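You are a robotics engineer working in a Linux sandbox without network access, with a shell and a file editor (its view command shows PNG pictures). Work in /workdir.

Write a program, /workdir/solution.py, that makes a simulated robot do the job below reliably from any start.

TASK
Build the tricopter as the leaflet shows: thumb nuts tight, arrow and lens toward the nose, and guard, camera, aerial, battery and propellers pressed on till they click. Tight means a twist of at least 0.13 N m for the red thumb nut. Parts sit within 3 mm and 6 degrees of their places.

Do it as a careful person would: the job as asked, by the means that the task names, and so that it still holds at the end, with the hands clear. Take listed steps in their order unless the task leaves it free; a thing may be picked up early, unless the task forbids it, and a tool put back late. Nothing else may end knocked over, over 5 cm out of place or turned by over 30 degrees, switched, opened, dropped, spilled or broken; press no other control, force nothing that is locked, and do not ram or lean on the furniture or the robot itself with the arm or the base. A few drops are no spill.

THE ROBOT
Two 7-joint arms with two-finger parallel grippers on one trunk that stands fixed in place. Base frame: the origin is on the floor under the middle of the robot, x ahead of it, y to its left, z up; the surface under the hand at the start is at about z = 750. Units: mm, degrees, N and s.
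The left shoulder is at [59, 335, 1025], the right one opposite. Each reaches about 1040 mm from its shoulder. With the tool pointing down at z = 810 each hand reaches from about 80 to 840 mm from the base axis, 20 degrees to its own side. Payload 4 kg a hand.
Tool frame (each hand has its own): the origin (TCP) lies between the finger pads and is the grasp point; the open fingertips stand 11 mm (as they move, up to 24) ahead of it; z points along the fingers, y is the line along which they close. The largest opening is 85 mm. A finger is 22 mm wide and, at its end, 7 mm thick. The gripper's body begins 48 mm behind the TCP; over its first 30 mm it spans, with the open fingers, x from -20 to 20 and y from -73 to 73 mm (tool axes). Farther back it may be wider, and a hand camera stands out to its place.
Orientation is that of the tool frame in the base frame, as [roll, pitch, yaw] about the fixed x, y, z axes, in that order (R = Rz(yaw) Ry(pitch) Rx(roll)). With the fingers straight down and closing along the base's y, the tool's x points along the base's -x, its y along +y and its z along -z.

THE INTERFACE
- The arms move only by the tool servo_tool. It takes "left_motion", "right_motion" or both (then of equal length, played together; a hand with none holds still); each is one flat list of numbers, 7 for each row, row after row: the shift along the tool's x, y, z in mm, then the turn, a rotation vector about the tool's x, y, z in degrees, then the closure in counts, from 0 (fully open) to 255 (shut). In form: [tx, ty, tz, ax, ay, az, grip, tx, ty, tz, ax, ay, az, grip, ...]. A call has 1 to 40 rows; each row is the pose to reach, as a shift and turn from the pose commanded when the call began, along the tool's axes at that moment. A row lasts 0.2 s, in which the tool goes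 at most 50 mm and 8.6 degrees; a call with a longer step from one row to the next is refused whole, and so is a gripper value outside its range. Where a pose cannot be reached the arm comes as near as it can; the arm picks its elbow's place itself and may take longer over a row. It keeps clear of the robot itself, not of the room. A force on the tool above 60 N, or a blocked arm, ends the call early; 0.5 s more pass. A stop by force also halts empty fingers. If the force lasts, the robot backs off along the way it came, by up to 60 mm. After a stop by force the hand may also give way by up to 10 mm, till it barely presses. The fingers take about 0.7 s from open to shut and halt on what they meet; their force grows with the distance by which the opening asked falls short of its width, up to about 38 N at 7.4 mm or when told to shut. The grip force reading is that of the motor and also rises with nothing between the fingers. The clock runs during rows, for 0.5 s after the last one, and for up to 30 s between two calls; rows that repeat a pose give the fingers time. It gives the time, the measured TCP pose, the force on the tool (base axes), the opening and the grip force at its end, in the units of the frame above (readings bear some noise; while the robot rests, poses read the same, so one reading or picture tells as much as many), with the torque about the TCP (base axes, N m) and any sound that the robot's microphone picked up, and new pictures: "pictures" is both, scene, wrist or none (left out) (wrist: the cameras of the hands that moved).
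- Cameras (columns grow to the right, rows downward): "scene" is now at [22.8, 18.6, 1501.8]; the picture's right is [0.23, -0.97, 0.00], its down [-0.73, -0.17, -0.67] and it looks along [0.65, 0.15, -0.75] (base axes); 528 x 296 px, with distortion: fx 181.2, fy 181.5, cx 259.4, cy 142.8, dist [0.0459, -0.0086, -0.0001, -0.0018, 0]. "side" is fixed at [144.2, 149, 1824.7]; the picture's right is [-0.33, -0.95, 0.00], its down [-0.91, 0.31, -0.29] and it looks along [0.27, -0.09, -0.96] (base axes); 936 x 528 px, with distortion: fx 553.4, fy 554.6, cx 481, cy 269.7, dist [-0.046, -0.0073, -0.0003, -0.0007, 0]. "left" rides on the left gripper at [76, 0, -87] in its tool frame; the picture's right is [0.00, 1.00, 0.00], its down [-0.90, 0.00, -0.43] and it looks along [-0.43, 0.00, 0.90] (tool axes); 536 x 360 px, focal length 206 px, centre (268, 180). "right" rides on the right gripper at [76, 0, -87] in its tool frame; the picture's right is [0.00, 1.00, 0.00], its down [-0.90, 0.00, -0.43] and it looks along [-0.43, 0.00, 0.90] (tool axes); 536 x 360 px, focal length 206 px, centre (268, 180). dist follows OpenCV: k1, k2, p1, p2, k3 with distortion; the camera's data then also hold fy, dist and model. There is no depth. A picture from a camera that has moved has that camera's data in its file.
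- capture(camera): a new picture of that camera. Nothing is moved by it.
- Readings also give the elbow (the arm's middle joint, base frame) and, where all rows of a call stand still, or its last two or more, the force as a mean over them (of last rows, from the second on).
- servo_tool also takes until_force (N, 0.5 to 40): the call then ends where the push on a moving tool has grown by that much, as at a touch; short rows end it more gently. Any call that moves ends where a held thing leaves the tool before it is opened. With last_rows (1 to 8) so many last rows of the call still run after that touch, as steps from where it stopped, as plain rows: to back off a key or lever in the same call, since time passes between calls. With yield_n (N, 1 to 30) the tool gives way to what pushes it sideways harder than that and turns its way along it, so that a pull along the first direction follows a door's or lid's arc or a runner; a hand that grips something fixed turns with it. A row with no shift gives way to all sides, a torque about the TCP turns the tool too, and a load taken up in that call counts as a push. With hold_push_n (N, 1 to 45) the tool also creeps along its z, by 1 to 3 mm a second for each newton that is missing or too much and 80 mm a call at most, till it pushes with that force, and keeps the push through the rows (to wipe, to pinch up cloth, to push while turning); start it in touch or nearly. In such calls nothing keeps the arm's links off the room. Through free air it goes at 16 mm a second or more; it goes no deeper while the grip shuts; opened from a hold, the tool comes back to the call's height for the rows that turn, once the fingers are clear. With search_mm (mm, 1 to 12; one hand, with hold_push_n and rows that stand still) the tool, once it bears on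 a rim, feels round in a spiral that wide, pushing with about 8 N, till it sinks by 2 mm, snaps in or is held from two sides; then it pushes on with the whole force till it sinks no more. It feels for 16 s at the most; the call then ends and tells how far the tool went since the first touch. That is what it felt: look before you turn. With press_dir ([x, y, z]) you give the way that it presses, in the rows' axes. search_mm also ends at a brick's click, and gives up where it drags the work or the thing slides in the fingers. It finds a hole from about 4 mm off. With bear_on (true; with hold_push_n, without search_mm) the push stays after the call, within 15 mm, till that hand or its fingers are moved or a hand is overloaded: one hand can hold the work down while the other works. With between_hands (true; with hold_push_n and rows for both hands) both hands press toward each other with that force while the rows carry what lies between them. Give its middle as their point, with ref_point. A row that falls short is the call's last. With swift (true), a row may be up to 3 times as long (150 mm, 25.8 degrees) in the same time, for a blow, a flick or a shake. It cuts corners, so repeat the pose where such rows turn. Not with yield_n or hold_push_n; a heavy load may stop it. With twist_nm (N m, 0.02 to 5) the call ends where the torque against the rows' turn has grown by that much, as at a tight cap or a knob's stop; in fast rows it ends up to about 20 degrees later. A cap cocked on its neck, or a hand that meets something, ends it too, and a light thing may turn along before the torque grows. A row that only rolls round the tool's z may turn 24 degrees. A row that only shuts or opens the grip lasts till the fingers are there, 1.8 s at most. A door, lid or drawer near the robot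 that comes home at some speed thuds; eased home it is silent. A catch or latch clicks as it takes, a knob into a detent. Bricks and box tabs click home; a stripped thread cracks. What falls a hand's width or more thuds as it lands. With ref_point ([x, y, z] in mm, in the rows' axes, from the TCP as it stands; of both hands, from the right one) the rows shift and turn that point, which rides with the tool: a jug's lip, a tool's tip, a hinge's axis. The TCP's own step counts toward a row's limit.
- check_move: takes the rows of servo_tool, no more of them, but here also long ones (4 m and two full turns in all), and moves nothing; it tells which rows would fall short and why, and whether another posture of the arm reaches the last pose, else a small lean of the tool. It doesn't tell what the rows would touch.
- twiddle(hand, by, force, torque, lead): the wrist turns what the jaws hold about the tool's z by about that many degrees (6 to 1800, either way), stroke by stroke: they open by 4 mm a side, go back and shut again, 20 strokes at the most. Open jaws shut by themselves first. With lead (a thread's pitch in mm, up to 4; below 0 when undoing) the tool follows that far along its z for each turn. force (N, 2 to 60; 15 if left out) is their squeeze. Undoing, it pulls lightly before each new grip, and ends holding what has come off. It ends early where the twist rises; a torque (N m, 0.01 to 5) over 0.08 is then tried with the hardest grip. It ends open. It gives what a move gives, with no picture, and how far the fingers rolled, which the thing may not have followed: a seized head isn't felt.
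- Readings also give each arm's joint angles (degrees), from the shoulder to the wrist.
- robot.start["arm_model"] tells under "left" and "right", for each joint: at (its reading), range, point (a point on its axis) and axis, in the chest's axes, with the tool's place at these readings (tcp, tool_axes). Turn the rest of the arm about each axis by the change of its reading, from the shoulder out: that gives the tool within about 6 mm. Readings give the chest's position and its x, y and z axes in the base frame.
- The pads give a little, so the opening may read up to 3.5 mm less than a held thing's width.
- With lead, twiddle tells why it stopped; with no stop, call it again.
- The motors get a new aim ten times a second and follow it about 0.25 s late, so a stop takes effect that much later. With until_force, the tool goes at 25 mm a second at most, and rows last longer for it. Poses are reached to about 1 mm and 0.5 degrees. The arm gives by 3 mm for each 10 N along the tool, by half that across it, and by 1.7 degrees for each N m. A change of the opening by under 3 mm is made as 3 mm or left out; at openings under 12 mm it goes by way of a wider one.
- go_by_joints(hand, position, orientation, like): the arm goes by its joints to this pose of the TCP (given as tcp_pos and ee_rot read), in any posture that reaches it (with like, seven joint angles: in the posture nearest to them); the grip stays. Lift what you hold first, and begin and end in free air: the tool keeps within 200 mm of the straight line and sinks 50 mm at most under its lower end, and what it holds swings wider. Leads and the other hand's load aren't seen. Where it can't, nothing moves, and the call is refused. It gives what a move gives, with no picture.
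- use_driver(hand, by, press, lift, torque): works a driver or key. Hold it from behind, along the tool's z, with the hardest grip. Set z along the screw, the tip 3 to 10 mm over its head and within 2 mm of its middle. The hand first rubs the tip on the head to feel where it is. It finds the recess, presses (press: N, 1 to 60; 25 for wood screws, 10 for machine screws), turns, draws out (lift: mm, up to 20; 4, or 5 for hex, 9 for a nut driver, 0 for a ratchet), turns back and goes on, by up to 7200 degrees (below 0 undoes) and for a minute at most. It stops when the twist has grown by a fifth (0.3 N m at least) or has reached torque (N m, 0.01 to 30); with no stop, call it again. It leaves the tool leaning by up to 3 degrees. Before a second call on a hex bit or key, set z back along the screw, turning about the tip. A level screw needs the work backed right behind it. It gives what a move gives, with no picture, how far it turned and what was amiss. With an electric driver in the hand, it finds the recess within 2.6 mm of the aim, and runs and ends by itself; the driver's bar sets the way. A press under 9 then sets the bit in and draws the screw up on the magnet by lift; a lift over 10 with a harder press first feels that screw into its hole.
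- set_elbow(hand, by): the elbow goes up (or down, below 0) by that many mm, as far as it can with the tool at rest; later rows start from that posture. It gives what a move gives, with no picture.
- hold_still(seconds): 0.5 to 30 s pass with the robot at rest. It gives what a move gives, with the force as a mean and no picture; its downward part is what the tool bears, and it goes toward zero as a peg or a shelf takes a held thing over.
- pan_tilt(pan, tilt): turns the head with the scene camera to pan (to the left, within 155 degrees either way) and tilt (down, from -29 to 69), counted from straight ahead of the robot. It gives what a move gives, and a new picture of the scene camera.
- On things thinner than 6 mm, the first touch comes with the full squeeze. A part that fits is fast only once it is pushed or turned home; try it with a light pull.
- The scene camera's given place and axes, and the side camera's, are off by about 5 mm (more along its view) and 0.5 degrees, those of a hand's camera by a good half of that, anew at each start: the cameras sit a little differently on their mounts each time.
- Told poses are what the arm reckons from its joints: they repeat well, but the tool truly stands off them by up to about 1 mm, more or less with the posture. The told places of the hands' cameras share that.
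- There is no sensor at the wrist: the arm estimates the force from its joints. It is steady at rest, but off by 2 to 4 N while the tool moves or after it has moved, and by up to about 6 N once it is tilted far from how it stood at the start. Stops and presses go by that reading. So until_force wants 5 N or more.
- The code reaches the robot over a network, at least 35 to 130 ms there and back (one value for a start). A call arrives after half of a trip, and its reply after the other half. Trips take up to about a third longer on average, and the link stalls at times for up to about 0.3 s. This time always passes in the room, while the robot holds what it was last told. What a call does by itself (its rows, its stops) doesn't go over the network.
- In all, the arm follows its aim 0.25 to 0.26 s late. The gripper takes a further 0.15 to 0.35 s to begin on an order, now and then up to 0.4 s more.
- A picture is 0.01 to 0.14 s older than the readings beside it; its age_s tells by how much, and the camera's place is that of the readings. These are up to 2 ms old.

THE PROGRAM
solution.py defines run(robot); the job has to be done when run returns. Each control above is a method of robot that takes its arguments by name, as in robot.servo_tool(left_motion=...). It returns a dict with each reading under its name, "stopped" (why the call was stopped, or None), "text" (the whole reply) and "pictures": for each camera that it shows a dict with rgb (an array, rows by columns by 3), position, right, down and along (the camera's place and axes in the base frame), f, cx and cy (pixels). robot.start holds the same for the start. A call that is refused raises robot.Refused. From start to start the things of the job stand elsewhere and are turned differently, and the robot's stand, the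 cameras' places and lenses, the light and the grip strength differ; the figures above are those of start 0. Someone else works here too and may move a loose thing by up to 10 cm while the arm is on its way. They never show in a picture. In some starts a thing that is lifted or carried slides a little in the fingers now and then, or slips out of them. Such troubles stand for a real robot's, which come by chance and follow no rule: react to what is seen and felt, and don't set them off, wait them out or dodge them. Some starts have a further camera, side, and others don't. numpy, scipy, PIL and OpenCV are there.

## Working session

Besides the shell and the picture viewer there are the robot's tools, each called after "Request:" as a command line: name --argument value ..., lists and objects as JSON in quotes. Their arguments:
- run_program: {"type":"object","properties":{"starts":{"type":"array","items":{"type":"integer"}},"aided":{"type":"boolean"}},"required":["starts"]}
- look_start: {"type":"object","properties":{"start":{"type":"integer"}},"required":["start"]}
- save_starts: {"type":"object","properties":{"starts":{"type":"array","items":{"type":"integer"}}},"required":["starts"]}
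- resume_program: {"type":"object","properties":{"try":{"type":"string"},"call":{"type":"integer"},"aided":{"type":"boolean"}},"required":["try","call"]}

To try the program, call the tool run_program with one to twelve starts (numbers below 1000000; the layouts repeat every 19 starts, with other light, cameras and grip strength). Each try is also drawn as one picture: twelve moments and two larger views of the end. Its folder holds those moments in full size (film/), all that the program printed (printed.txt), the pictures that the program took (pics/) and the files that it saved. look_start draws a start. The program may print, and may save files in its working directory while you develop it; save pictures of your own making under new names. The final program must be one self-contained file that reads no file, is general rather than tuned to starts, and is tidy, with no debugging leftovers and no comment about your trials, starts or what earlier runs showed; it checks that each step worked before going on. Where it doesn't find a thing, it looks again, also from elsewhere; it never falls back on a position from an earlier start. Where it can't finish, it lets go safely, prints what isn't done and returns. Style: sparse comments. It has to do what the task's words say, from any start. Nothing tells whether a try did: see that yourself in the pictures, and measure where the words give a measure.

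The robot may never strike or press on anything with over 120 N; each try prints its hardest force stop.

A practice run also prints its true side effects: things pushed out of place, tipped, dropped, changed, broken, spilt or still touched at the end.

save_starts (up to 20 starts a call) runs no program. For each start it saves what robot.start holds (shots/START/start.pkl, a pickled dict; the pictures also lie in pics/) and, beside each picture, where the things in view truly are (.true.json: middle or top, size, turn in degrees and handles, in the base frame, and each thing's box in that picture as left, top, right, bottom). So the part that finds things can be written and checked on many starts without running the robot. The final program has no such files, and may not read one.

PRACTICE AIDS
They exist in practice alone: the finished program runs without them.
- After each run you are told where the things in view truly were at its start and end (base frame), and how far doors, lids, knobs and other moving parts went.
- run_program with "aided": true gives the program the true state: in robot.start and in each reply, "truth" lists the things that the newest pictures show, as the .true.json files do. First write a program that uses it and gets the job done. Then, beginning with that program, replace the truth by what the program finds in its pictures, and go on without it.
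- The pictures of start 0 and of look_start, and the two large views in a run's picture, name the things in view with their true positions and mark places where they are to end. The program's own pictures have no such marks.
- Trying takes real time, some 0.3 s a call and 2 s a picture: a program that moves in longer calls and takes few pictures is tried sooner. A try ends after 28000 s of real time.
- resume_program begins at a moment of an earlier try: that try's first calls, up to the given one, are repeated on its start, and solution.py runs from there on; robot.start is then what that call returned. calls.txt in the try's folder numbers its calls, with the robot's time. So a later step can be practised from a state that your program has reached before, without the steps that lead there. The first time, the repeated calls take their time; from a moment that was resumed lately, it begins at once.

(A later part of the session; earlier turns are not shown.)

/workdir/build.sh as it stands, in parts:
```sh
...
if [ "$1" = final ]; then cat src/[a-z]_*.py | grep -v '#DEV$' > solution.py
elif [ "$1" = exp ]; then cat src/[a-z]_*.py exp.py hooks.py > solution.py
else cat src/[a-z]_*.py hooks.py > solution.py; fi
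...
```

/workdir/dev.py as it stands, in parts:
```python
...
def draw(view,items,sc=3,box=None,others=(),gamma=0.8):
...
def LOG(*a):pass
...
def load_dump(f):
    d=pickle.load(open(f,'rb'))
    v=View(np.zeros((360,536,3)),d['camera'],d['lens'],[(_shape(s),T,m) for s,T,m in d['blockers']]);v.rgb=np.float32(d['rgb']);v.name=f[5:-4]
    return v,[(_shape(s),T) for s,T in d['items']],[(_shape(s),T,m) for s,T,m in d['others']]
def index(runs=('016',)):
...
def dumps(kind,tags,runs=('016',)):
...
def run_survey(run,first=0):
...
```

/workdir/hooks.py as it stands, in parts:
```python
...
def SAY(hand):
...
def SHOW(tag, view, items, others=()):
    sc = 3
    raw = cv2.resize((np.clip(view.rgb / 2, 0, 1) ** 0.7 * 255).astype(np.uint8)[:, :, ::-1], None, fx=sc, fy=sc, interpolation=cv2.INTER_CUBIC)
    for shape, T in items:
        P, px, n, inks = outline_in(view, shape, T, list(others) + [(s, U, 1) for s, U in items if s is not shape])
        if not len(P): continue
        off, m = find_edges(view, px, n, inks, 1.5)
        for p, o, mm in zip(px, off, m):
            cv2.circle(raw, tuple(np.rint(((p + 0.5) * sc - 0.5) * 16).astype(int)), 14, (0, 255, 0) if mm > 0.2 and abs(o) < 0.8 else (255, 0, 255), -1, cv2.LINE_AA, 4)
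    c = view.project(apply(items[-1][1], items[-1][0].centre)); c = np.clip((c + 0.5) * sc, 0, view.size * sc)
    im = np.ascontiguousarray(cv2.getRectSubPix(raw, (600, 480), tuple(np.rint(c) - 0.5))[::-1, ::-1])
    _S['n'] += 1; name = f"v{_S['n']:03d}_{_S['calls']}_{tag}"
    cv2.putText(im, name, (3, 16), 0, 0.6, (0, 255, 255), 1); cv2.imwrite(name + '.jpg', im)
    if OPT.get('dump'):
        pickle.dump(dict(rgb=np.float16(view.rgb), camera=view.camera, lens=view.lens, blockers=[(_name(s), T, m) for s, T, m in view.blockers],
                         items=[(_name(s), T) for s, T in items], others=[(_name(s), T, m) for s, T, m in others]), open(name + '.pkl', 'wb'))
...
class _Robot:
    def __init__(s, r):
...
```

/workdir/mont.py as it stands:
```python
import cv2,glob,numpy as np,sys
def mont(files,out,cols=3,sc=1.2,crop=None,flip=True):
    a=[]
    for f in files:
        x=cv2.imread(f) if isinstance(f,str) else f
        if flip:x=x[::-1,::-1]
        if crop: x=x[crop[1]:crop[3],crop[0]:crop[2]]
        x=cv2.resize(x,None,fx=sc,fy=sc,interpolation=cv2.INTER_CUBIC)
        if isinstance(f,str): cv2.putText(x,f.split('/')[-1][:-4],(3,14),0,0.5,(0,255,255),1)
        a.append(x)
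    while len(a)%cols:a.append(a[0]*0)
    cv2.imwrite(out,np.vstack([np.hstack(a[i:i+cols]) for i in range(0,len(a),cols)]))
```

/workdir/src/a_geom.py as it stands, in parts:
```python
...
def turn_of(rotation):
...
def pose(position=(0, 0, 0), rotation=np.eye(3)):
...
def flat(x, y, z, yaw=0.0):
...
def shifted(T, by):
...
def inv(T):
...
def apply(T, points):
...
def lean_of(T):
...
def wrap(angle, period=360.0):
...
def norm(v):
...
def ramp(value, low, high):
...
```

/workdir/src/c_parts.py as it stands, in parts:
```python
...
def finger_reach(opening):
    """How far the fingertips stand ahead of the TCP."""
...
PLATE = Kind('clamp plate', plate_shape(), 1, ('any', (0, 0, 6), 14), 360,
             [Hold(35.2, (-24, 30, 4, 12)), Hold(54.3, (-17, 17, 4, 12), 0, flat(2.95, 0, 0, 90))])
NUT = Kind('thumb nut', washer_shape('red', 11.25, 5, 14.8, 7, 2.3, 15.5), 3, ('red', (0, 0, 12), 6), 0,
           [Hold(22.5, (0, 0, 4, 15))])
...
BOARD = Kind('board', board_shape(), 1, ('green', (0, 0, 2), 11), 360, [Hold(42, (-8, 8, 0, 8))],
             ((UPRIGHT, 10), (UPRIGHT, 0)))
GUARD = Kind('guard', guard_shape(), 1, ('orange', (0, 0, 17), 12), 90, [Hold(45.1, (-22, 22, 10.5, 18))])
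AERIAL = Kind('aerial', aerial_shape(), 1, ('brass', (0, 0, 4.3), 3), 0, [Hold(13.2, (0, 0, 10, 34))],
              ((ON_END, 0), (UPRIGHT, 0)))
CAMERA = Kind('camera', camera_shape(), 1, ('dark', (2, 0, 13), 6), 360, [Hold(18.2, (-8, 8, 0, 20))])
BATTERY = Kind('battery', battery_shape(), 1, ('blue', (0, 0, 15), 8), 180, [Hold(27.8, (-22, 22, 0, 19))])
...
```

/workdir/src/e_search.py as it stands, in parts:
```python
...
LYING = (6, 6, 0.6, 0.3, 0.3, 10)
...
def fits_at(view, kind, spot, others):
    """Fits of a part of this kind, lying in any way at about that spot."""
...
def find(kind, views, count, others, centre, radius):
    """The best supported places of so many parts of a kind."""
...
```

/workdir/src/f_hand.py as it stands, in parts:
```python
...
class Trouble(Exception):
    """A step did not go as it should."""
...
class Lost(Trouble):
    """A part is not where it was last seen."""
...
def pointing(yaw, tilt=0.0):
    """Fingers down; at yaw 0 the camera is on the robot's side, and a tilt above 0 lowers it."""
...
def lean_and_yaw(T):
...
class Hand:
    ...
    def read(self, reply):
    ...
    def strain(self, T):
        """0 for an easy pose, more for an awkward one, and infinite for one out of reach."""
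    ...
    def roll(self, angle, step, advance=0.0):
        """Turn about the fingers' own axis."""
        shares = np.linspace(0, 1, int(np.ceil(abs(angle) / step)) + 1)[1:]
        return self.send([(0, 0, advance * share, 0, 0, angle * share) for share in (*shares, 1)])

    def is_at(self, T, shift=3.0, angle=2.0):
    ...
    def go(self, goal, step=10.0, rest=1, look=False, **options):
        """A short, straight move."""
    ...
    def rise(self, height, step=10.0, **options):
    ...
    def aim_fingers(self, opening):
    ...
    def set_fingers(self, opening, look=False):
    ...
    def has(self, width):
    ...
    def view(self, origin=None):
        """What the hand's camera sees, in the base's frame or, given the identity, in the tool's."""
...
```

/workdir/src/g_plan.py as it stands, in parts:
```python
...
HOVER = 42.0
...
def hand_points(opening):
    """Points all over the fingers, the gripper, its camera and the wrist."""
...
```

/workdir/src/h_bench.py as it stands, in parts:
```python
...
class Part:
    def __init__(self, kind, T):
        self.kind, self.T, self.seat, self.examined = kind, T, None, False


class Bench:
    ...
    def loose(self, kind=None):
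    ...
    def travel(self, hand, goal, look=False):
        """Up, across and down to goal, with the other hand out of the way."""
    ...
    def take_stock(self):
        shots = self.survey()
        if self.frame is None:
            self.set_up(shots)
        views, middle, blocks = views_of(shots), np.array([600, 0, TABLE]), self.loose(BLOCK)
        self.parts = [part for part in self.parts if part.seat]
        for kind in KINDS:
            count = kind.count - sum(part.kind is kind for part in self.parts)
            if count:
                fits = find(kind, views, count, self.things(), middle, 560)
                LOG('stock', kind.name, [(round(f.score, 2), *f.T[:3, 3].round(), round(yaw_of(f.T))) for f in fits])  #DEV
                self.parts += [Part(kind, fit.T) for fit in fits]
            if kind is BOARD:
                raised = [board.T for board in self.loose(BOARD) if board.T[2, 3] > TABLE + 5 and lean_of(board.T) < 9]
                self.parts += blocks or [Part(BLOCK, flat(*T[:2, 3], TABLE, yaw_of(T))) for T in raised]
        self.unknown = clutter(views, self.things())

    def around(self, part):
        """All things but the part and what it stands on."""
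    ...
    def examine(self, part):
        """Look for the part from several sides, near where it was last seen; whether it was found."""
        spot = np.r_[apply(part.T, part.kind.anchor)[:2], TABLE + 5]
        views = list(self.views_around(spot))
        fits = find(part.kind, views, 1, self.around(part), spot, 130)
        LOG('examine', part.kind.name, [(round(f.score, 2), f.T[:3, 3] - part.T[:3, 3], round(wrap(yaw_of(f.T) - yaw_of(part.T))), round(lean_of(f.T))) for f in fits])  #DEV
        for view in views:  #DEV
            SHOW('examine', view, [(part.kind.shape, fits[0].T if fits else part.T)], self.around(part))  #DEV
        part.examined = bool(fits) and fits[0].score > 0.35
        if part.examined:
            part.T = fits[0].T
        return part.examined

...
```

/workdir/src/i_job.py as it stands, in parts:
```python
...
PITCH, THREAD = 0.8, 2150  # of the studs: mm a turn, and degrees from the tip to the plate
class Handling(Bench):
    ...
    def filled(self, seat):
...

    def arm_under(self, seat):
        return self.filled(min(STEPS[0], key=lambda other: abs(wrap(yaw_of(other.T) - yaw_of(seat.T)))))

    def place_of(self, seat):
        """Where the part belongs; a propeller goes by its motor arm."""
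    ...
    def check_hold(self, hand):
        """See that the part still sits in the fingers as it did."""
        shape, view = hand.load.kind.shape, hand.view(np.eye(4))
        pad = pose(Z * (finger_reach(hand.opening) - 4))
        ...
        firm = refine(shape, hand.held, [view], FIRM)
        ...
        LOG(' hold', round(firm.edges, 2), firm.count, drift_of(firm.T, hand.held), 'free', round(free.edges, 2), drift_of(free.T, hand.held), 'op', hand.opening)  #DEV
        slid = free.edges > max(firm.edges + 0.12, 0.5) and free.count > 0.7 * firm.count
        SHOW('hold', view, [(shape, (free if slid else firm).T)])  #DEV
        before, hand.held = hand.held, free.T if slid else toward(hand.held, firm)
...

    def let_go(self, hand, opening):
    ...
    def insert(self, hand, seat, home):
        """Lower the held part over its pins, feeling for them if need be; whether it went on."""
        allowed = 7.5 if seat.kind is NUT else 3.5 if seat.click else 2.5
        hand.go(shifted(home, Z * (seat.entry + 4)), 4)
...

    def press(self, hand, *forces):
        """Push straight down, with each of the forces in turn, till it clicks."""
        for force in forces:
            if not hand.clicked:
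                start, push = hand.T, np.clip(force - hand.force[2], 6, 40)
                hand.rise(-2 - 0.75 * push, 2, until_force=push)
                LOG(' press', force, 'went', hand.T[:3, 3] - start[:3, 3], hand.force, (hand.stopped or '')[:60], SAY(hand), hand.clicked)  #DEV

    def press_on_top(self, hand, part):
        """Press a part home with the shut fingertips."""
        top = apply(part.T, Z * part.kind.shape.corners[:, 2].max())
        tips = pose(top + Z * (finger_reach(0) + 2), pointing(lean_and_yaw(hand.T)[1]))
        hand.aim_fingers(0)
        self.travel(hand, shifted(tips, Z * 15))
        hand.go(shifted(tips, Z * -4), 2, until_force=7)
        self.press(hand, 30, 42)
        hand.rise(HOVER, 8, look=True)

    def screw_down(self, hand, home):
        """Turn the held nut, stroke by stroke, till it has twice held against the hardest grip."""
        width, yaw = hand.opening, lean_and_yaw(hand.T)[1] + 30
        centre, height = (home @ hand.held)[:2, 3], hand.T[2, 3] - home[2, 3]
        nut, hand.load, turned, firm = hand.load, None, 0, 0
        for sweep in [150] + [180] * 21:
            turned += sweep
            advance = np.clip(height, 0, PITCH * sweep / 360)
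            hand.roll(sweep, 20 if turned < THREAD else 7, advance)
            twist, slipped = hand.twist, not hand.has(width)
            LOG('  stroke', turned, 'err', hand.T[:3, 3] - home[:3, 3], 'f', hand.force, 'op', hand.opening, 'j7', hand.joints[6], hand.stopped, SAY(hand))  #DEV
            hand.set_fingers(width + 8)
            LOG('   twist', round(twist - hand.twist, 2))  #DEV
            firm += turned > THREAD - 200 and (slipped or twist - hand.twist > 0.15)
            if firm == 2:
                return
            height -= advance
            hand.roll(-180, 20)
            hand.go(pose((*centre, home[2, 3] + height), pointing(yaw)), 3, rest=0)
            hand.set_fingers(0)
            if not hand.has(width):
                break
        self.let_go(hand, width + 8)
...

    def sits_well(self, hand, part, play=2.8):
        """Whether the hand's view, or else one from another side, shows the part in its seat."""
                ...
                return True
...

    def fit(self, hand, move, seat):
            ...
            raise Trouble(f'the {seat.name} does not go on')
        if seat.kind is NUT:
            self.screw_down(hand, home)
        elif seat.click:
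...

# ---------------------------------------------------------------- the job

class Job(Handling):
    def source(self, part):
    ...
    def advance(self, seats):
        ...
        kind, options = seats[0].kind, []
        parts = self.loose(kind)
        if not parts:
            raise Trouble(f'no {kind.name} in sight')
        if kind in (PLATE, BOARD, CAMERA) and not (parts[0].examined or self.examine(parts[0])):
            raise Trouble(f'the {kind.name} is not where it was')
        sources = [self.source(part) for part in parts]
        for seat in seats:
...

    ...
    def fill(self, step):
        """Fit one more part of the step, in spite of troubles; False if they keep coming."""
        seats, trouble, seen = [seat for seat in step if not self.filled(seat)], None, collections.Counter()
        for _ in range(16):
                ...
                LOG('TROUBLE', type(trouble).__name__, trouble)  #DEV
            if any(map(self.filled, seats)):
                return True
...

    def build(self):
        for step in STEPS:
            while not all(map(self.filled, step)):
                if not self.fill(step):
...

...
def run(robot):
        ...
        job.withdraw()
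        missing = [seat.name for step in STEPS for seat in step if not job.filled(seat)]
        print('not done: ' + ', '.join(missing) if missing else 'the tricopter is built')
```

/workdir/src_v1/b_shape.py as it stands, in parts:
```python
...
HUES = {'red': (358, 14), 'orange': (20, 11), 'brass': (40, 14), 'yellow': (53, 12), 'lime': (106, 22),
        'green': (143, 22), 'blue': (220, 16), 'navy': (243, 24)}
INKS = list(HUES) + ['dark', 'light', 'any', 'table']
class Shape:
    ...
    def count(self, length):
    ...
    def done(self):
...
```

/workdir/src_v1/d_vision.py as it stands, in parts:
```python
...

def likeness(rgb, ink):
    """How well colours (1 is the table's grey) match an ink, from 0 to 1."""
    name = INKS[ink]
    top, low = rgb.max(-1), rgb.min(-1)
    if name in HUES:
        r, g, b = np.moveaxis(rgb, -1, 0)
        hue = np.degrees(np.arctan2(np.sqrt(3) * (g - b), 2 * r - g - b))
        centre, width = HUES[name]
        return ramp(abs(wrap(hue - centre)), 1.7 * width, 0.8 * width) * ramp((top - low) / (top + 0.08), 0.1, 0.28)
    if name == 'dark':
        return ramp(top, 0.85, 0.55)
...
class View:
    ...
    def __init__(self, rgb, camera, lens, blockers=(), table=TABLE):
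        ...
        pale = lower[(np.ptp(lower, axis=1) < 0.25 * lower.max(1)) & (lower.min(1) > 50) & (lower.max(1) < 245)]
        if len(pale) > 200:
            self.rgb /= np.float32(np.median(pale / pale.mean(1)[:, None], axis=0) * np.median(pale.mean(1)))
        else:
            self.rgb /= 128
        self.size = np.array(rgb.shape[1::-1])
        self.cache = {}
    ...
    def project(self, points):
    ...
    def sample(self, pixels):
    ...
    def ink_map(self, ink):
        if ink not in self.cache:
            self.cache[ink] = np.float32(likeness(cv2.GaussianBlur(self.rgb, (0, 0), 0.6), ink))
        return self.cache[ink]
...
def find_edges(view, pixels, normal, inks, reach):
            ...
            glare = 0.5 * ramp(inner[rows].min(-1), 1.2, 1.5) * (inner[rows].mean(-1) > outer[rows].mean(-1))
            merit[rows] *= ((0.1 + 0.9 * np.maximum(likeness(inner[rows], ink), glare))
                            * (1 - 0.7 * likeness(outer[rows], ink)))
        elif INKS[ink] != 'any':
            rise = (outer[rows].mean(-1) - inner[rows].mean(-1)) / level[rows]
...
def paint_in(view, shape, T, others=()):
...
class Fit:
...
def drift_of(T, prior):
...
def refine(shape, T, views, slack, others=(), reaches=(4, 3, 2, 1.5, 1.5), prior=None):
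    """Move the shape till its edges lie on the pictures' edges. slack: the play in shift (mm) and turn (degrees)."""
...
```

```bash
cd /workdir; cat > t17.py <<'E'
from dev import *
# colours on the top faces of the parts in the survey views, by run
for run in ['016_start%d'%s for s in range(19,25)]:
    V,st=run_survey(run)
    tr=None
    for p in st['parts']:
        if p[0]!='guard':continue
        T=p[1]
        if run.endswith('22'): T=flat(414,-219,750)
        for i,v in enumerate(V):
            P,inks=paint_in(v,GUARD.shape,T)
            if len(P)>10:
                c=np.median(v.sample(v.project(P)[None])[0],0);r,g,b=c
                print(run,i,c,'max',v.rgb.max((0,1)),'hue',round(np.degrees(np.arctan2(np.sqrt(3)*(g-b),2*r-g-b))),'like',round(float(likeness(c,INKS.index('orange'))),2))
E
python t17.py; grep -h "stock" runs/016_start22/log.txt | head -24 | cut -c1-150
```

```text
016_start19 3 [1.74 1.02 0.6 ] max [1.75 1.91 2.17] hue 21 like 1.0
016_start19 4 [1.07 0.51 0.22] max [1.78 1.93 2.19] hue 20 like 1.0
016_start20 3 [1.58 1.03 0.66] max [1.58 1.6  1.71] hue 24 like 1.0
016_start20 4 [1.52 1.01 0.63] max [1.53 1.54 1.64] hue 25 like 1.0
016_start20 5 [1.62 0.93 0.51] max [1.63 1.64 1.75] hue 22 like 1.0
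016_start21 3 [1.68 1.18 0.81] max [1.69 1.77 2.06] hue 25 like 1.0
016_start21 4 [1.75 1.09 0.7 ] max [1.77 1.85 1.98] hue 22 like 1.0
016_start22 4 [1.27 1.2  0.89] max [1.27 1.28 1.37] hue 51 like 0.0
016_start23 0 [1.7  1.07 0.68] max [1.76 1.76 1.85] hue 22 like 1.0
016_start23 3 [1.64 1.06 0.67] max [1.64 1.69 1.83] hue 24 like 1.0
016_start24 3 [1.78 1.07 0.63] max [1.78 1.89 2.03] hue 23 like 1.0
016_start24 4 [1.06 0.5  0.23] max [1.65 1.75 1.87] hue 19 like 1.0
[18 78s] stock motor arm [(0.86, 679.0, 184.0, 750.0, 171), (0.85, 422.0, 62.0, 750.0, -66), (0.77, 467.0, 283.0, 750.0, 149)]
[18 78s] stock guard [(0.32, 688.0, 512.0, 750.0, 71)]
[18 78s] stock board [(0.54, 681.0, -71.0, 760.0, -1)]
[18 78s] stock propeller [(0.75, 533.0, -41.0, 750.0, 90), (0.72, 542.0, -219.0, 750.0, 106), (0.68, 674.0, -216.0, 750.0, 82)]
[18 78s] stock battery [(0.62, 739.0, -298.0, 750.0, 108)]
[18 78s] stock thumb nut [(0.87, 704.0, 274.0, 750.0, 1), (0.85, 435.0, 176.0, 750.0, -1), (0.82, 635.0, 249.0, 750.0, 2)]
[18 78s] stock sleeve [(0.86, 418.0, 126.0, 750.0, 0), (0.82, 660.0, -20.0, 750.0, -1), (0.74, 460.0, -105.0, 750.0, -1), (0.74, 711.0, 6.0, 750.0, 0)
[18 78s] stock aerial [(0.72, 360.0, -131.0, 757.0, -5)]
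[18 78s] stock clamp plate [(0.46, 704.0, 363.0, 750.0, 80)]
[18 78s] stock camera [(0.85, 580.0, -136.0, 750.0, 27)]
[458 1232s] stock guard [(0.63, 414.0, -219.0, 749.0, 41)]
[458 1232s] stock propeller [(0.8, 420.0, -31.0, 749.0, 91), (0.79, 542.0, -220.0, 749.0, 107), (0.73, 675.0, -217.0, 749.0, 82)]
[458 1232s] stock battery [(0.75, 740.0, -300.0, 750.0, 108)]
[458 1232s] stock aerial [(0.82, 360.0, -131.0, 756.0, -6)]
[458 1232s] stock camera [(0.84, 580.0, -136.0, 750.0, 28)]
```

```bash
cd /workdir; grep -h "examine" runs/01[0-6]*/log.txt | sed 's/^\[[^]]*\] //' | sort | cut -c1-110; grep -h relocate runs/016*/log.txt | sed 's/^\[[^]]*\] relocate //' | awk -F'[][]' '{split($2,a,", "); m=0; for(i in a) if(a[i]>m) m=a[i]; print m, $1}' | sort -n | head -20
```

```text
examine aerial [(0.44, array([ 0.06, -0.  , -0.1 ]), -6, 0)]
examine aerial [(0.47, array([ 0.41,  1.18, -0.2 ]), -108, 0)]
examine board [(0.73, array([-0.23,  0.18,  0.04]), 0, 0)]
examine board [(0.76, array([0.09, 0.23, 0.  ]), 0, 0)]
examine board [(0.79, array([-0.1 ,  0.22, -0.23]), 0, 0)]
examine board [(0.8, array([ 0.34,  0.23, -1.1 ]), 0, 0)]
examine board [(0.89, array([0.09, 0.06, 0.34]), 1, 0)]
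examine camera [(0.74, array([ 0.55, -0.27, -0.2 ]), 0, 0)]
examine camera [(0.77, array([ 1.27, -0.38, -0.37]), 92, 0)]
examine camera [(0.88, array([ 0.19,  0.32, -0.09]), 1, 0)]
examine camera [(0.91, array([ 0.16, -0.15,  0.64]), -1, 0)]
examine camera [(0.91, array([-0.32, -0.84,  0.29]), 0, 0)]
examine camera [(0.91, array([0.45, 0.13, 0.08]), 1, 0)]
examine clamp plate [(0.8, array([-0.41,  0.5 , -0.16]), 0, 0)]
examine clamp plate [(0.81, array([ 1.77, -2.62, -0.2 ]), -4, 0)]
examine clamp plate [(0.84, array([-1.51,  0.85,  0.22]), 0, 0)]
examine clamp plate [(0.85, array([-0.33,  0.2 ,  0.  ]), 0, 0)]
examine clamp plate [(0.9, array([-0.64, -0.12, -1.11]), 0, 0)]
examine clamp plate [(0.92, array([-0.07,  0.11,  0.44]), 0, 0)]
examine guard []
examine sleeve [(0.86, array([55.73, 60.7 , -0.3 ]), -153, 0)]
examine thumb nut []
0.19 aerial 
0.24 aerial 
0.24 guard 
0.32 aerial 
0.37 aerial 
0.51 motor arm 
0.52 aerial 
0.53 motor arm 
0.55 aerial 
0.58 motor arm 
0.59 motor arm 
0.6 motor arm 
0.62 motor arm 
0.65 aerial 
0.69 thumb nut 
0.69 thumb nut 
0.7 aerial 
0.72 aerial 
0.72 thumb nut 
0.72 thumb nut 
```

```bash
cd /workdir; cat > t18.py <<'E'
from dev import *
ims=[]
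for f in dumps(AERIAL,['pick','examine']):
    v,items,o=load_dump(f);T=items[0][1]
    fit=refine(AERIAL.shape,T,[v],LYING,o)
    fs=fits_at(v,AERIAL,apply(T,AERIAL.anchor),o)
    print(v.name,round(fit.score,2),round(fit.edges,2),round(fit.colour,2),fit.count,round(lean_of(T)),[(round(x.score,2),round(lean_of(x.T))) for x in fs])
    ims.append(draw(v,[(AERIAL.shape,fit.T)],3,(v.project(apply(fit.T,AERIAL.shape.centre)),45),o)[::-1,::-1])
mont(ims,'/tmp/a.png',6,1,flip=False)
E
python t18.py
```

```text
016_start19/v090_432_pick 0.81 0.85 0.94 128 90 [(np.float64(0.82), 90)]
016_start19/v093_440_pick 0.88 0.88 1.0 68 0 [(np.float64(0.88), 0)]
016_start19/v094_442_pick 0.78 0.87 0.82 126 0 [(np.float64(0.78), 0)]
016_start21/v098_423_pick 0.89 0.95 0.9 94 90 [(np.float64(0.89), 90)]
016_start21/v101_431_pick 0.76 0.95 0.66 118 0 [(np.float64(0.75), 0)]
016_start21/v102_432_pick 0.81 0.9 0.83 125 0 [(np.float64(0.78), 0)]
016_start22/v103_472_pick 0.89 0.91 0.97 128 90 [(np.float64(0.9), 90)]
016_start22/v106_480_pick 0.48 0.48 1.0 70 0 [(np.float64(0.48), 0), (np.float64(0.03), 90)]
016_start22/v107_484_examine 0.51 0.73 0.5 125 0 [(np.float64(0.49), 0), (np.float64(0.25), 90)]
016_start22/v108_484_examine 0.61 0.85 0.53 125 0 [(np.float64(0.65), 0)]
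016_start22/v109_484_examine 0.68 0.76 0.83 119 0 [(np.float64(0.65), 0)]
016_start22/v110_485_pick 0.76 0.83 0.84 122 0 [(np.float64(0.73), 0)]
016_start22/v111_489_examine 0.46 0.66 0.5 125 0 [(np.float64(0.46), 0), (np.float64(0.21), 90), (np.float64(0.12), 90)]
016_start22/v112_489_examine 0.62 0.86 0.53 124 0 [(np.float64(0.62), 0)]
016_start22/v113_489_examine 0.67 0.73 0.87 124 0 [(np.float64(0.67), 0)]
016_start22/v114_490_pick 0.69 0.83 0.73 127 0 [(np.float64(0.7), 0)]
016_start23/v097_383_pick 0.86 0.91 0.91 96 90 [(np.float64(0.86), 90)]
016_start23/v100_391_pick 0.76 0.84 0.84 119 0 [(np.float64(0.76), 0)]
016_start23/v101_392_pick 0.79 0.83 0.91 128 0 [(np.float64(0.79), 0)]
016_start24/v120_478_pick 0.9 0.99 0.85 94 90 [(np.float64(0.9), 90)]
016_start24/v123_486_pick 0.96 0.96 1.0 95 90 [(np.float64(0.96), 90)]
016_start24/v124_487_pick 0.93 0.93 1.0 127 90 [(np.float64(0.92), 90), (np.float64(0.3), 90)]
016_start24/v127_495_pick 0.73 0.73 1.0 68 0 [(np.float64(0.73), 0)]
016_start24/v128_496_pick 0.56 0.73 0.6 125 0 [(np.float64(0.57), 0)]
```

View /tmp/a.png

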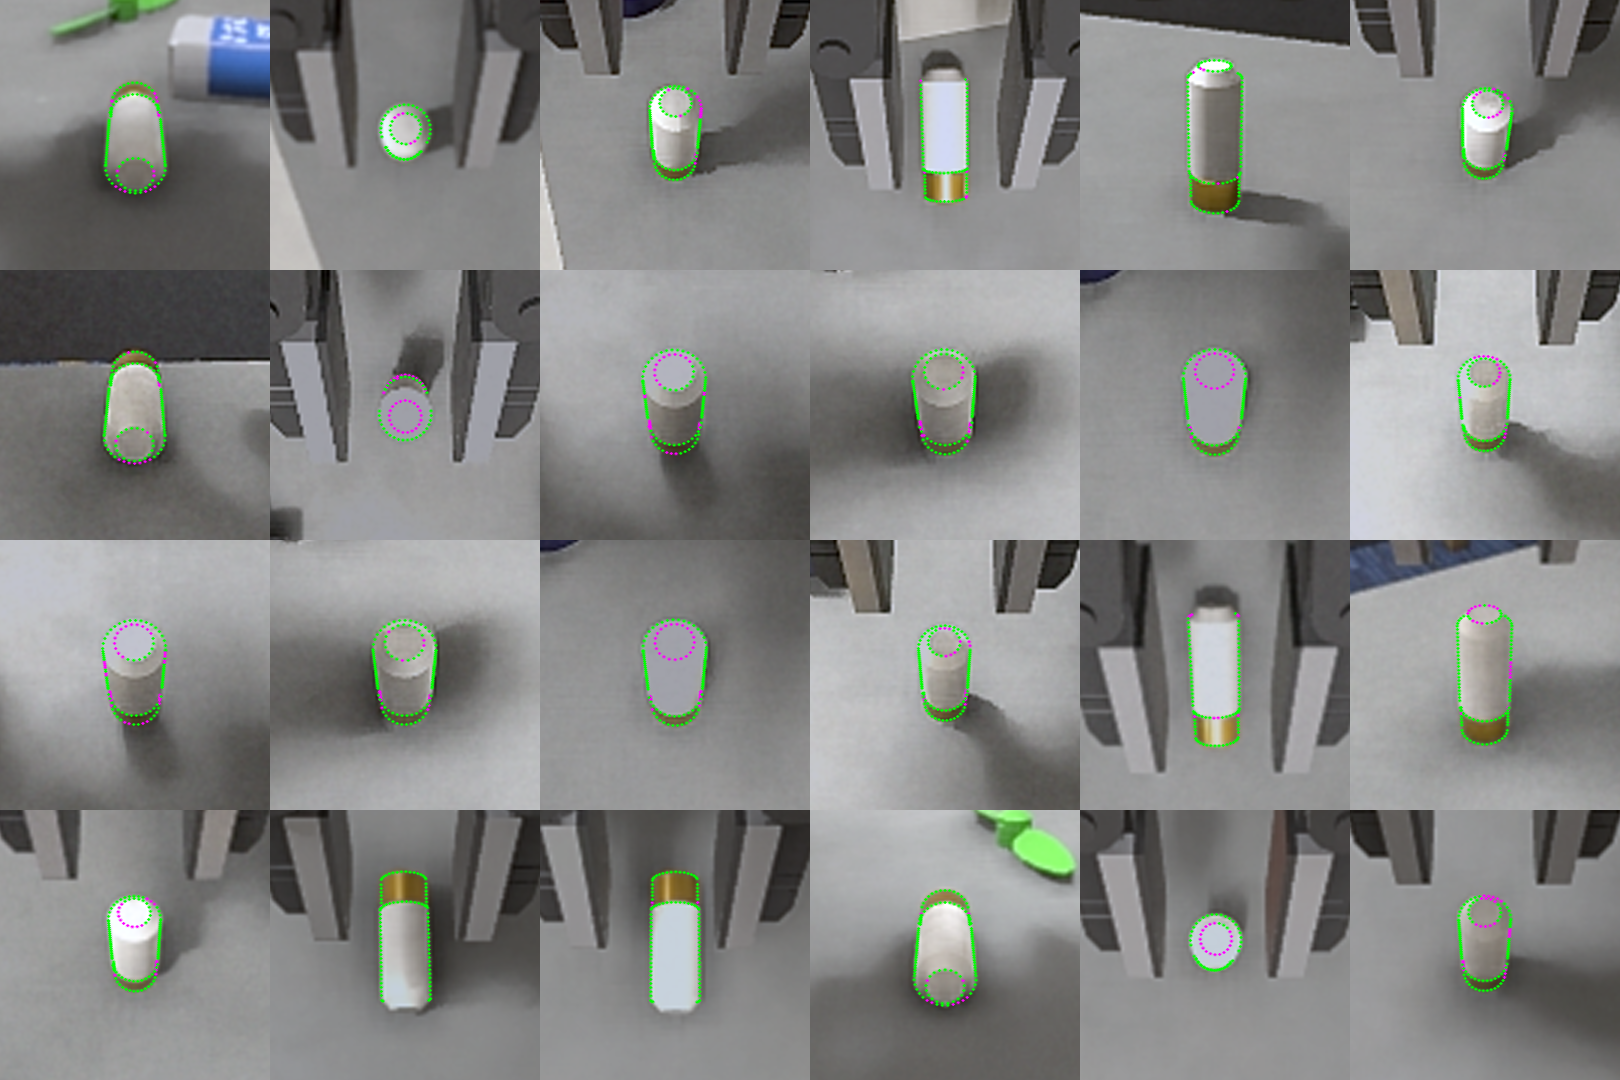

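```bash
cd /workdir; cp -r src src_v2; python - <<'E'
import re
def sub(f,a,b,n=1):
    s=open(f).read(); assert s.count(a)>=1,(f,a); assert n==0 or s.count(a)==n,(f,a,s.count(a)); open(f,'w').write(s.replace(a,b))
V='src/d_vision.py'
sub(V,'''def likeness(rgb, ink):
    """How well colours (1 is the table's grey) match an ink, from 0 to 1."""
    name = INKS[ink]
    top, low = rgb.max(-1), rgb.min(-1)
    if name in HUES:
        r, g, b = np.moveaxis(rgb, -1, 0)
        hue = np.degrees(np.arctan2(np.sqrt(3) * (g - b), 2 * r - g - b))
        centre, width = HUES[name]
        return ramp(abs(wrap(hue - centre)), 1.7 * width, 0.8 * width) * ramp((top - low) / (top + 0.08), 0.1, 0.28)
''','''def hue_of(rgb):
    r, g, b = np.moveaxis(rgb, -1, 0)
    return np.degrees(np.arctan2(np.sqrt(3) * (g - b), 2 * r - g - b))


def likeness(rgb, ink, ceiling):
    """How well colours (1 is the table's grey) match an ink, from 0 to 1; a channel at the ceiling may be brighter."""
    name = INKS[ink]
    top, low = rgb.max(-1), rgb.min(-1)
    if name in HUES:
        centre, width = HUES[name]
        off = np.minimum(*(abs(wrap(hue_of(c) - centre)) for c in (rgb, np.where(rgb > ceiling, 1.4 * rgb, rgb))))
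        return ramp(off, 1.7 * width, 0.8 * width) * ramp((top - low) / (top + 0.08), 0.1, 0.28)
''')
sub(V,'''        if len(pale) > 200:
            self.rgb /= np.float32(np.median(pale / pale.mean(1)[:, None], axis=0) * np.median(pale.mean(1)))
        else:
            self.rgb /= 128
''','''        grey = np.median(pale / pale.mean(1)[:, None], axis=0) * np.median(pale.mean(1)) if len(pale) > 200 else 128
        self.rgb, self.ceiling = np.float32(self.rgb / grey), 248 / grey
''')
sub(V,"likeness(cv2.GaussianBlur(self.rgb, (0, 0), 0.6), ink))","likeness(cv2.GaussianBlur(self.rgb, (0, 0), 0.6), ink, self.ceiling))")
sub(V,'''            merit[rows] *= ((0.1 + 0.9 * np.maximum(likeness(inner[rows], ink), glare))
                            * (1 - 0.7 * likeness(outer[rows], ink)))
''','''            merit[rows] *= ((0.1 + 0.9 * np.maximum(likeness(inner[rows], ink, view.ceiling), glare))
                            * (1 - 0.7 * likeness(outer[rows], ink, np.inf)))
''')
B='src/h_bench.py'
sub(B,'''    def __init__(self, kind, T):
        self.kind, self.T, self.seat, self.examined = kind, T, None, False
''','''    def __init__(self, kind, T, score=1.0):
        self.kind, self.T, self.score, self.examined = kind, T, score, False
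        self.seat, self.clicked, self.fast = None, False, False
''')
sub(B,"self.parts += [Part(kind, fit.T) for fit in fits]","self.parts += [Part(kind, fit.T, fit.score) for fit in fits]")
sub(B,'''        fits = find(part.kind, views, 1, self.around(part), spot, 130)
''','''        fits = find(part.kind, views, 1, self.around(part), spot, 130)
        perched = refine(part.kind.shape, part.T, views, (4, 4, 4, 8, 8, 8), self.around(part)) if views else Fit(part.T)
        LOG('perched', round(perched.score, 2), drift_of(perched.T, part.T))  #DEV
        if perched.score > max([0.55] + [fit.score + 0.15 for fit in fits]):
            fits = [perched]
''')
J='src/i_job.py'
sub(J,'''        slid = free.edges > max(firm.edges + 0.12, 0.5) and free.count > 0.7 * firm.count
''','''        gap = norm(view.project(apply(free.T, shape.edges[:, :3])) - view.project(apply(firm.T, shape.edges[:, :3])))
        slid = free.edges > max(firm.edges + 0.15, 0.55) and free.count > 0.7 * firm.count and gap.mean() > 1.5
''')
sub(J,"allowed = 7.5 if seat.kind is NUT else 3.5 if seat.click else 2.5","allowed = {NUT: 7.5, BATTERY: 5.2}.get(seat.kind, 3.5 if seat.click else 2.5)")
s=open(J).read()
a=s.index('    def press(self, hand, *forces):'); b=s.index('    def sits_well(')
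s=s[:a]+'''    def press(self, hand, *forces):
        """Push straight down, with each of the forces in turn, till it clicks; whether it did."""
        hand.clicked = False
        for force in forces:
            if not hand.clicked:
                start, push = hand.T, np.clip(force - hand.force[2], 6, 40)
                hand.rise(-2 - 0.75 * push, 2, until_force=push)
                LOG(' press', force, 'went', hand.T[:3, 3] - start[:3, 3], hand.force, (hand.stopped or '')[:60], SAY(hand), hand.clicked)  #DEV
        return hand.clicked

    def plan_press(self, part):
        """The hand, and its pose, that best sets its shut fingertips on top of a part."""
        top = apply(part.T, Z * part.kind.shape.corners[:, 2].max()) + Z * finger_reach(0)
        relief, options = self.relief(part), []
        for hand, yaw in itertools.product(self.hands, range(0, 360, 15)):
            T = pose(top, pointing(yaw))
            cost = max(hand.strain(T), hand.strain(shifted(T, Z * HOVER))) + relief.cost(apply(T, hand_points(0)))
            options.append((cost + 0.5 * hand.is_at(hand.parking, 20, 10) + norm(turn_of(inv(hand.T) @ T)) / 400, hand, T))
        return min(options, key=lambda option: option[0])

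    def press_home(self, part):
        """Press a part that sits on its seat till it clicks."""
        cost, hand, tips = self.plan_press(part)
        LOG('press home', part.seat.name, hand.name, round(cost, 1), round(lean_and_yaw(tips)[1]))  #DEV
        if not np.isfinite(cost):
            raise Trouble(f'no way to press the {part.seat.name}')
        tips = hand.frame @ inv(self.frame) @ tips
        hand.aim_fingers(0)
        self.travel(hand, shifted(tips, Z * 17))
        hand.go(shifted(tips, Z * -2), 2, until_force=7)
        part.clicked = self.press(hand, *(30, 42)[:2 - part.clicked]) or part.clicked
        hand.rise(HOVER, 8, look=True)
        part.fast = part.clicked or self.sits_well(hand, part, 1.5)
        if not part.fast:
            seat, part.seat = part.seat, None
            raise Lost(f'the {seat.name} does not click', part)

    def screw_down(self, hand, home):
        """Turn the held nut, stroke by stroke, till it keeps holding against the hardest grip; whether it did."""
        width, yaw = hand.opening, lean_and_yaw(hand.T)[1] + 30
        centre, height = (home @ hand.held)[:2, 3], hand.T[2, 3] - home[2, 3]
        nut, hand.load, turned, held_back = hand.load, None, 0, 0
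        for sweep in [150] + [180] * 10 + [90] * 14:
            if turned:
                hand.roll(-back, 20)
                hand.go(pose((*centre, home[2, 3] + height), pointing(yaw)), 3, rest=0)
                hand.set_fingers(0)
                if not hand.has(width):
                    self.let_go(hand, width + 8)
                    raise Lost('a thumb nut did not take', nut)
            advance = np.clip(height, 0, PITCH * sweep / 360)
            hand.roll(sweep, 20 if sweep > 90 else 7, advance)
            turned, height, back = turned + sweep, height - advance, 180 if sweep > 90 else 90
            twist, slipped = hand.twist, not hand.has(width)
            LOG('  stroke', turned, 'err', hand.T[:3, 3] - home[:3, 3], 'f', hand.force, 'op', hand.opening, 'j7', hand.joints[6], hand.stopped, SAY(hand))  #DEV
            hand.set_fingers(width + 8)
            LOG('   twist', round(twist - hand.twist, 2))  #DEV
            if turned > THREAD:
                held_back = max(0, held_back + (0.08 if slipped else min(twist - hand.twist - 0.03, 0.15)))
            if held_back > 0.3:
                return True
        return False

'''+s[b:]
a=s.index("        if seat.kind is NUT:\n            self.screw_down"); b=s.index("\n\n# ---------------------------------------------------------------- the job")
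s=s[:a]+'''        tight = seat.kind is NUT and self.screw_down(hand, home)
        part.clicked = seat.click and (hand.clicked or self.press(hand, 25))
        LOG(' done', seat.name, 'err', hand.T[:3, 3] - home[:3, 3], 'clicked', part.clicked, 'tight', tight)  #DEV
        self.let_go(hand, move.width + 5)
        part.T, part.seat = self.place_of(seat) @ spin, seat
        # The battery is held by one end, so it also gets a press on its middle.
        part.fast = not seat.click or part.clicked and seat.kind is not BATTERY
        if not (self.sits_well(hand, part, 6 if seat.click else 2.8) or tight or part.clicked):
            part.seat, part.fast = None, False
            raise Lost(f'the {seat.name} is not home', part)
'''+s[b:]
open(J,'w').write(s)
sub(J,'''    def arm_under(self, seat):''','''    def done(self, seat):
        return any(part.seat is seat and part.fast for part in self.parts)

    def arm_under(self, seat):''')
sub(J,'''        parts = self.loose(kind)
        if not parts:
            raise Trouble(f'no {kind.name} in sight')
        if kind in (PLATE, BOARD, CAMERA) and not (parts[0].examined or self.examine(parts[0])):
            raise Trouble(f'the {kind.name} is not where it was')
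''','''        parts, unpressed = self.loose(kind), [part for part in map(self.filled, seats) if part]
        if unpressed:
            return self.press_home(unpressed[0])
        if not parts:
            raise Trouble(f'no {kind.name} in sight')
        for part in parts:
            if (kind in (PLATE, BOARD, CAMERA) or part.score < 0.5) and not (part.examined or self.examine(part)):
                raise Trouble(f'the {kind.name} is not where it was')
''')
sub(J,"[seat for seat in step if not self.filled(seat)], None, collections.Counter()","[seat for seat in step if not self.done(seat)], None, collections.Counter()")
sub(J,"if any(map(self.filled, seats)):","if any(map(self.done, seats)):")
sub(J,"while not all(map(self.filled, step)):","while not all(map(self.done, step)):")
sub(J,"for seat in step if not job.filled(seat)]","for seat in step if not job.done(seat)]")
sub(B,"            part.T = fits[0].T\n","            part.T, part.score = fits[0].T, 1.0\n")
H='src/f_hand.py'
sub(H,"for share in (*shares, 1)])","for share in shares])")
sub('dev.py',"v.rgb=np.float32(d['rgb']);v.name","v.rgb=np.float32(d['rgb']);v.ceiling=d.get('ceiling',np.maximum(v.rgb.max((0,1))*0.97,1.2));v.name")
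sub('hooks.py',"dict(rgb=np.float16(view.rgb),","dict(rgb=np.float16(view.rgb), ceiling=view.ceiling,")
E
sed -i 's/likeness(c,INKS.index(.orange.))/likeness(c,INKS.index("orange"),v.ceiling)/' t17.py; python t17.py | grep 22; cat t11.py; grep -h "seated" runs/016*/log.txt | awk '{print $4, $6}' | sort -n | head -12
```

```text
016_start19 4 [1.07 0.51 0.22] max [1.78 1.93 2.19] hue 20 like 1.0
016_start20 5 [1.62 0.93 0.51] max [1.63 1.64 1.75] hue 22 like 1.0
016_start21 4 [1.75 1.09 0.7 ] max [1.77 1.85 1.98] hue 22 like 1.0
016_start22 4 [1.27 1.2  0.89] max [1.27 1.28 1.37] hue 51 like 0.98
016_start23 0 [1.7  1.07 0.68] max [1.76 1.76 1.85] hue 22 like 1.0
exec(open('dev.py').read())
res=pickle.load(open('found.pkl','rb'));ims=[]
class Rb:
    def __init__(s,st):s.start=pickle.load(open(f'shots/{st}/start.pkl','rb'))
def mk(st):
    V,F,L=survey2(st);j=Job(Rb(st));j.frame,j.leaflet=F,L
    j.parts=[Part(k,T) for k in KINDS for T,_ in res[st,k.name]];B=j.loose(BOARD)[0].T;j.parts.append(Part(BLOCK,flat(*B[:2,3],750,yaw_of(B))));j.examine=lambda p:True
    j.unknown=clutter(V,j.things());return j
for st in map(int,sys.argv[1:]):
    j=mk(st);log=[];t0=time.time()
    def desc(m):
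        a,b=m.start@m.grasp,m.goal@m.grasp
        return f"{m.hand.name[0]}{m.cost:.1f}"+''.join(f"/{np.degrees(np.arcsin(-x[2,0])):.0f}" for x in (a,b) if abs(a[2,0])+abs(b[2,0])>0.1)
    def fetch(p,m):
        m.hand.load=p
        for h in j.hands:h.T=h.parking
        m.hand.T=np.eye(4);return True
    def fit(h,m,seat): p=h.load;h.load=None;p.T=m.goal;p.seat=seat;log.append(p.kind.name[:3]+' '+desc(m))
    def shift(p,m): p.T=m.goal;log.append('**SHIFT '+p.kind.name+' '+desc(m)+str(m.goal[:2,3].round()))
    j.fetch,j.fit,j.shift=fetch,fit,shift;CHECKPOINT=lambda j:0
    h0=j.relief().height
    def rec(t):raise SystemError(str(t))
    j.recover=rec
    try:j.build()
    except SystemError as e:log.append('!!!!!'+str(e))
    print(st,round(time.time()-t0),', '.join(log),flush=True)
    im=np.dstack([np.clip((h0-750)*8,0,255),np.clip((j.relief().height-750)*8,0,255),j.unknown*120]).astype(np.uint8)[::-1,::-1];ims.append(cv2.resize(im,None,fx=0.4,fy=0.4))
mont(ims,'/tmp/a.png',3,1,flip=False)
0.11 91
0.36 95
0.6 115
0.67 115
0.67 117
0.68 326
0.69 231
0.69 240
0.7 111
0.7 128
0.71 249
0.72 243
```

```bash
cd /workdir; python - <<'E'
s=open('t11.py').read()
s=s.replace("p.seat=seat;log","p.seat=seat;p.fast=not seat.click;log").replace("    j.fetch,j.fit","    def ph(p):\n        c,h,T=j.plan_press(p);p.fast=True;log.append(f'P{h.name[0]}{c:.1f}')\n    j.press_home=ph\n    j.fetch,j.fit")
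open('t11.py','w').write(s)
E
(python t11.py 0 1 2 3 4 5 6 7 8 9 > /tmp/o1 2>&1 & python t11.py 10 11 12 13 14 15 16 17 18 > /tmp/o2 2>&1; wait); cat /tmp/o1 /tmp/o2 | sed 's/^\([0-9]* [0-9]*\) .*\(gua [lr]\)/\1 \2/' | cut -c1-330
```

```text
0 21 gua r2.5, Pr0.5, **SHIFT aerial r4.6/45/-45[580. 130.], aer l0.5, Pl0.5, **SHIFT camera r1.5/-15/-15[583. -94.], cam r0.5, Pr0.5, bat l2.2, Pl0.5, pro l1.0, Pl0.5, pro r1.2, Pr0.5, pro r0.9, Pr0.5
1 17 gua l2.8, Pl0.5, **SHIFT aerial l4.3/45/-45[580. -70.], aer l0.2, Pl0.5, cam r0.4, Pr0.5, bat r3.3, Pr0.5, pro r1.0, Pr0.5, pro r1.1, Pr0.5, pro l1.4, Pl0.5
2 19 gua r3.1, Pl0.6, **SHIFT aerial l4.6/-45/45[480. 210.], aer l0.5, Pl0.5, **SHIFT camera r3.0/-15/-15[441. -15.], cam l0.1, Pl0.5, bat r2.4, Pr0.5, pro r0.9, Pr0.5, pro r1.0, Pr0.5, pro l1.3, Pl0.5
3 19 gua l2.7, Pl0.5, **SHIFT aerial r4.6/45/-45[620. -10.], aer l0.2, Pl0.5, cam l1.1, Pl0.5, bat r3.0, Pr0.5, pro r0.9, Pr0.5, pro r1.0, Pr0.5, pro r1.9/-15/-15, Pl0.6
4 17 gua l2.7, Pl0.5, **SHIFT aerial l4.6/-60/30[ 400. -100.], aer l0.2, Pl0.5, cam l1.1/-15/-15, Pl0.5, bat l2.1, Pl0.5, pro l0.8, Pl0.5, pro r1.2, Pr0.5, pro l2.3/-15/-15, Pl0.5
5 28 gua l3.6, Pl0.5, **SHIFT aerial r2.9/-15/-15[436. -38.], **SHIFT aerial r4.8/45/-45[ 590. -160.], aer r0.5, Pr0.5, cam l1.3, Pl1.4, **SHIFT battery l3.0/-45/-45[ 480. -140.], bat l2.1, Pl0.5, pro l0.8, Pl0.5, pro l1.2, Pl0.5, pro l3.6/-30/-30, Pl0.5
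6 16 gua r2.5, Pr0.5, **SHIFT aerial r4.3/45/-45[500. 180.], aer r0.4, Pr0.5, cam r0.2, Pr0.6, **SHIFT battery r1.4/-30/-30[510. 190.], bat l2.4, Pl0.5, pro r1.2, Pr0.5, pro r1.0, Pr0.5, pro r1.1, Pr0.5
7 16 gua l3.2, Pl0.5, aer r0.5, Pr0.5, cam r1.2/-15/-15, Pl0.6, bat r1.8, Pr0.5, pro r0.9, Pr0.5, pro r0.9, Pr0.5, pro r3.0/15/15, Pl0.6
8 19 gua r3.1, Pl0.6, **SHIFT aerial r4.9/-45/45[400. -70.], aer r0.2, Pr0.5, cam l1.2, Pl0.5, bat r2.5, Pr0.5, pro r0.9, Pr0.5, pro r1.0, Pr0.5, pro l1.2, Pl0.5
9 14 gua r2.8, Pr0.5, **SHIFT aerial r4.5/45/-45[480. 160.], aer r0.3, Pr0.5, cam r1.1/-15/-15, Pl0.7, bat r1.8, Pr0.5, pro r0.9, Pr0.5, pro r1.0, Pr0.5, pro l1.2, Pl0.5
10 21 gua l3.2, Pl0.5, aer l0.2, Pl0.5, cam r1.5, Pr0.5, bat r2.2, Pr0.5, pro r0.9, Pr0.5, pro l2.1/-15/-15, Pl0.5, **SHIFT propeller r4.0/-30/-30[600. 110.], pro l0.9, Pl0.5
11 20 gua r3.2, Pl0.6, **SHIFT aerial r4.3/-45/45[400. -80.], aer r0.2, Pr0.5, cam r1.1/-15/-15, Pl0.6, bat r2.1, Pr0.5, pro r0.9, Pr0.5, pro r0.9, Pr0.5, pro l1.3, Pl0.5
12 16 gua r2.5, Pr0.5, **SHIFT aerial l6.3/-45/45[480. 160.], aer r0.2, Pr0.5, cam r1.2/-15/-15, Pl0.7, bat r1.9, Pr0.5, pro r0.9, Pr0.5, pro r1.1, Pr0.5, pro l1.3, Pl0.5
13 18 gua l2.7, Pl0.5, **SHIFT aerial r4.8/45/-45[610. -30.], aer l0.4, Pl0.5, cam l0.4, Pl0.5, bat l2.1, Pl0.5, pro l0.9, Pl0.5, pro l1.2, Pl0.5, pro l1.7, Pl0.5
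14 25 gua r2.5, Pr0.5, **SHIFT aerial r0.3[423. 112.], **SHIFT aerial l4.9/45/-45[560. 140.], aer l0.5, Pl0.5, cam r0.7, Pr0.5, **SHIFT battery r1.2/-30/-30[510. 140.], bat r1.9, Pr0.5, pro l1.3, Pl0.5, pro r2.2, Pr0.5, pro r2.3, Pr0.5
15 20 gua l2.8, Pl0.5, **SHIFT aerial l0.2[467. 168.], **SHIFT aerial l4.3/45/-45[ 450. -170.], aer l0.2, Pl0.5, cam l2.1/-15/-15, Pl1.5, bat r3.3, Pl0.6, pro r0.9, Pr0.5, pro r1.0, Pr0.5, pro l1.3, Pl0.5
16 20 gua r2.8, Pr0.5, **SHIFT aerial r2.5[598. -66.], **SHIFT aerial l4.6/-45/45[580. 130.], aer l0.5, Pl0.5, cam r0.4, Pr0.5, bat r2.1, Pr0.5, pro l1.2, Pl0.5, pro l0.9, Pl0.5, pro l1.5, Pl0.5
17 15 gua r2.5, Pr0.5, **SHIFT aerial r5.9/-60/30[ 430. -100.], aer r0.2, Pr0.5, cam r1.2, Pr0.7, bat l2.6, Pl0.5, pro r1.2, Pr0.5, pro r0.9, Pr0.5, pro r2.3/-15/-15, Pr0.5
18 18 gua l2.8, Pl0.5, **SHIFT aerial r4.9/45/-45[510. 160.], aer l0.2, Pl0.5, cam r0.4, Pr0.5, bat r2.1, Pr0.5, pro r1.0, Pr0.5, pro r1.0, Pr0.5, pro r2.6/15/15, Pr0.5
```

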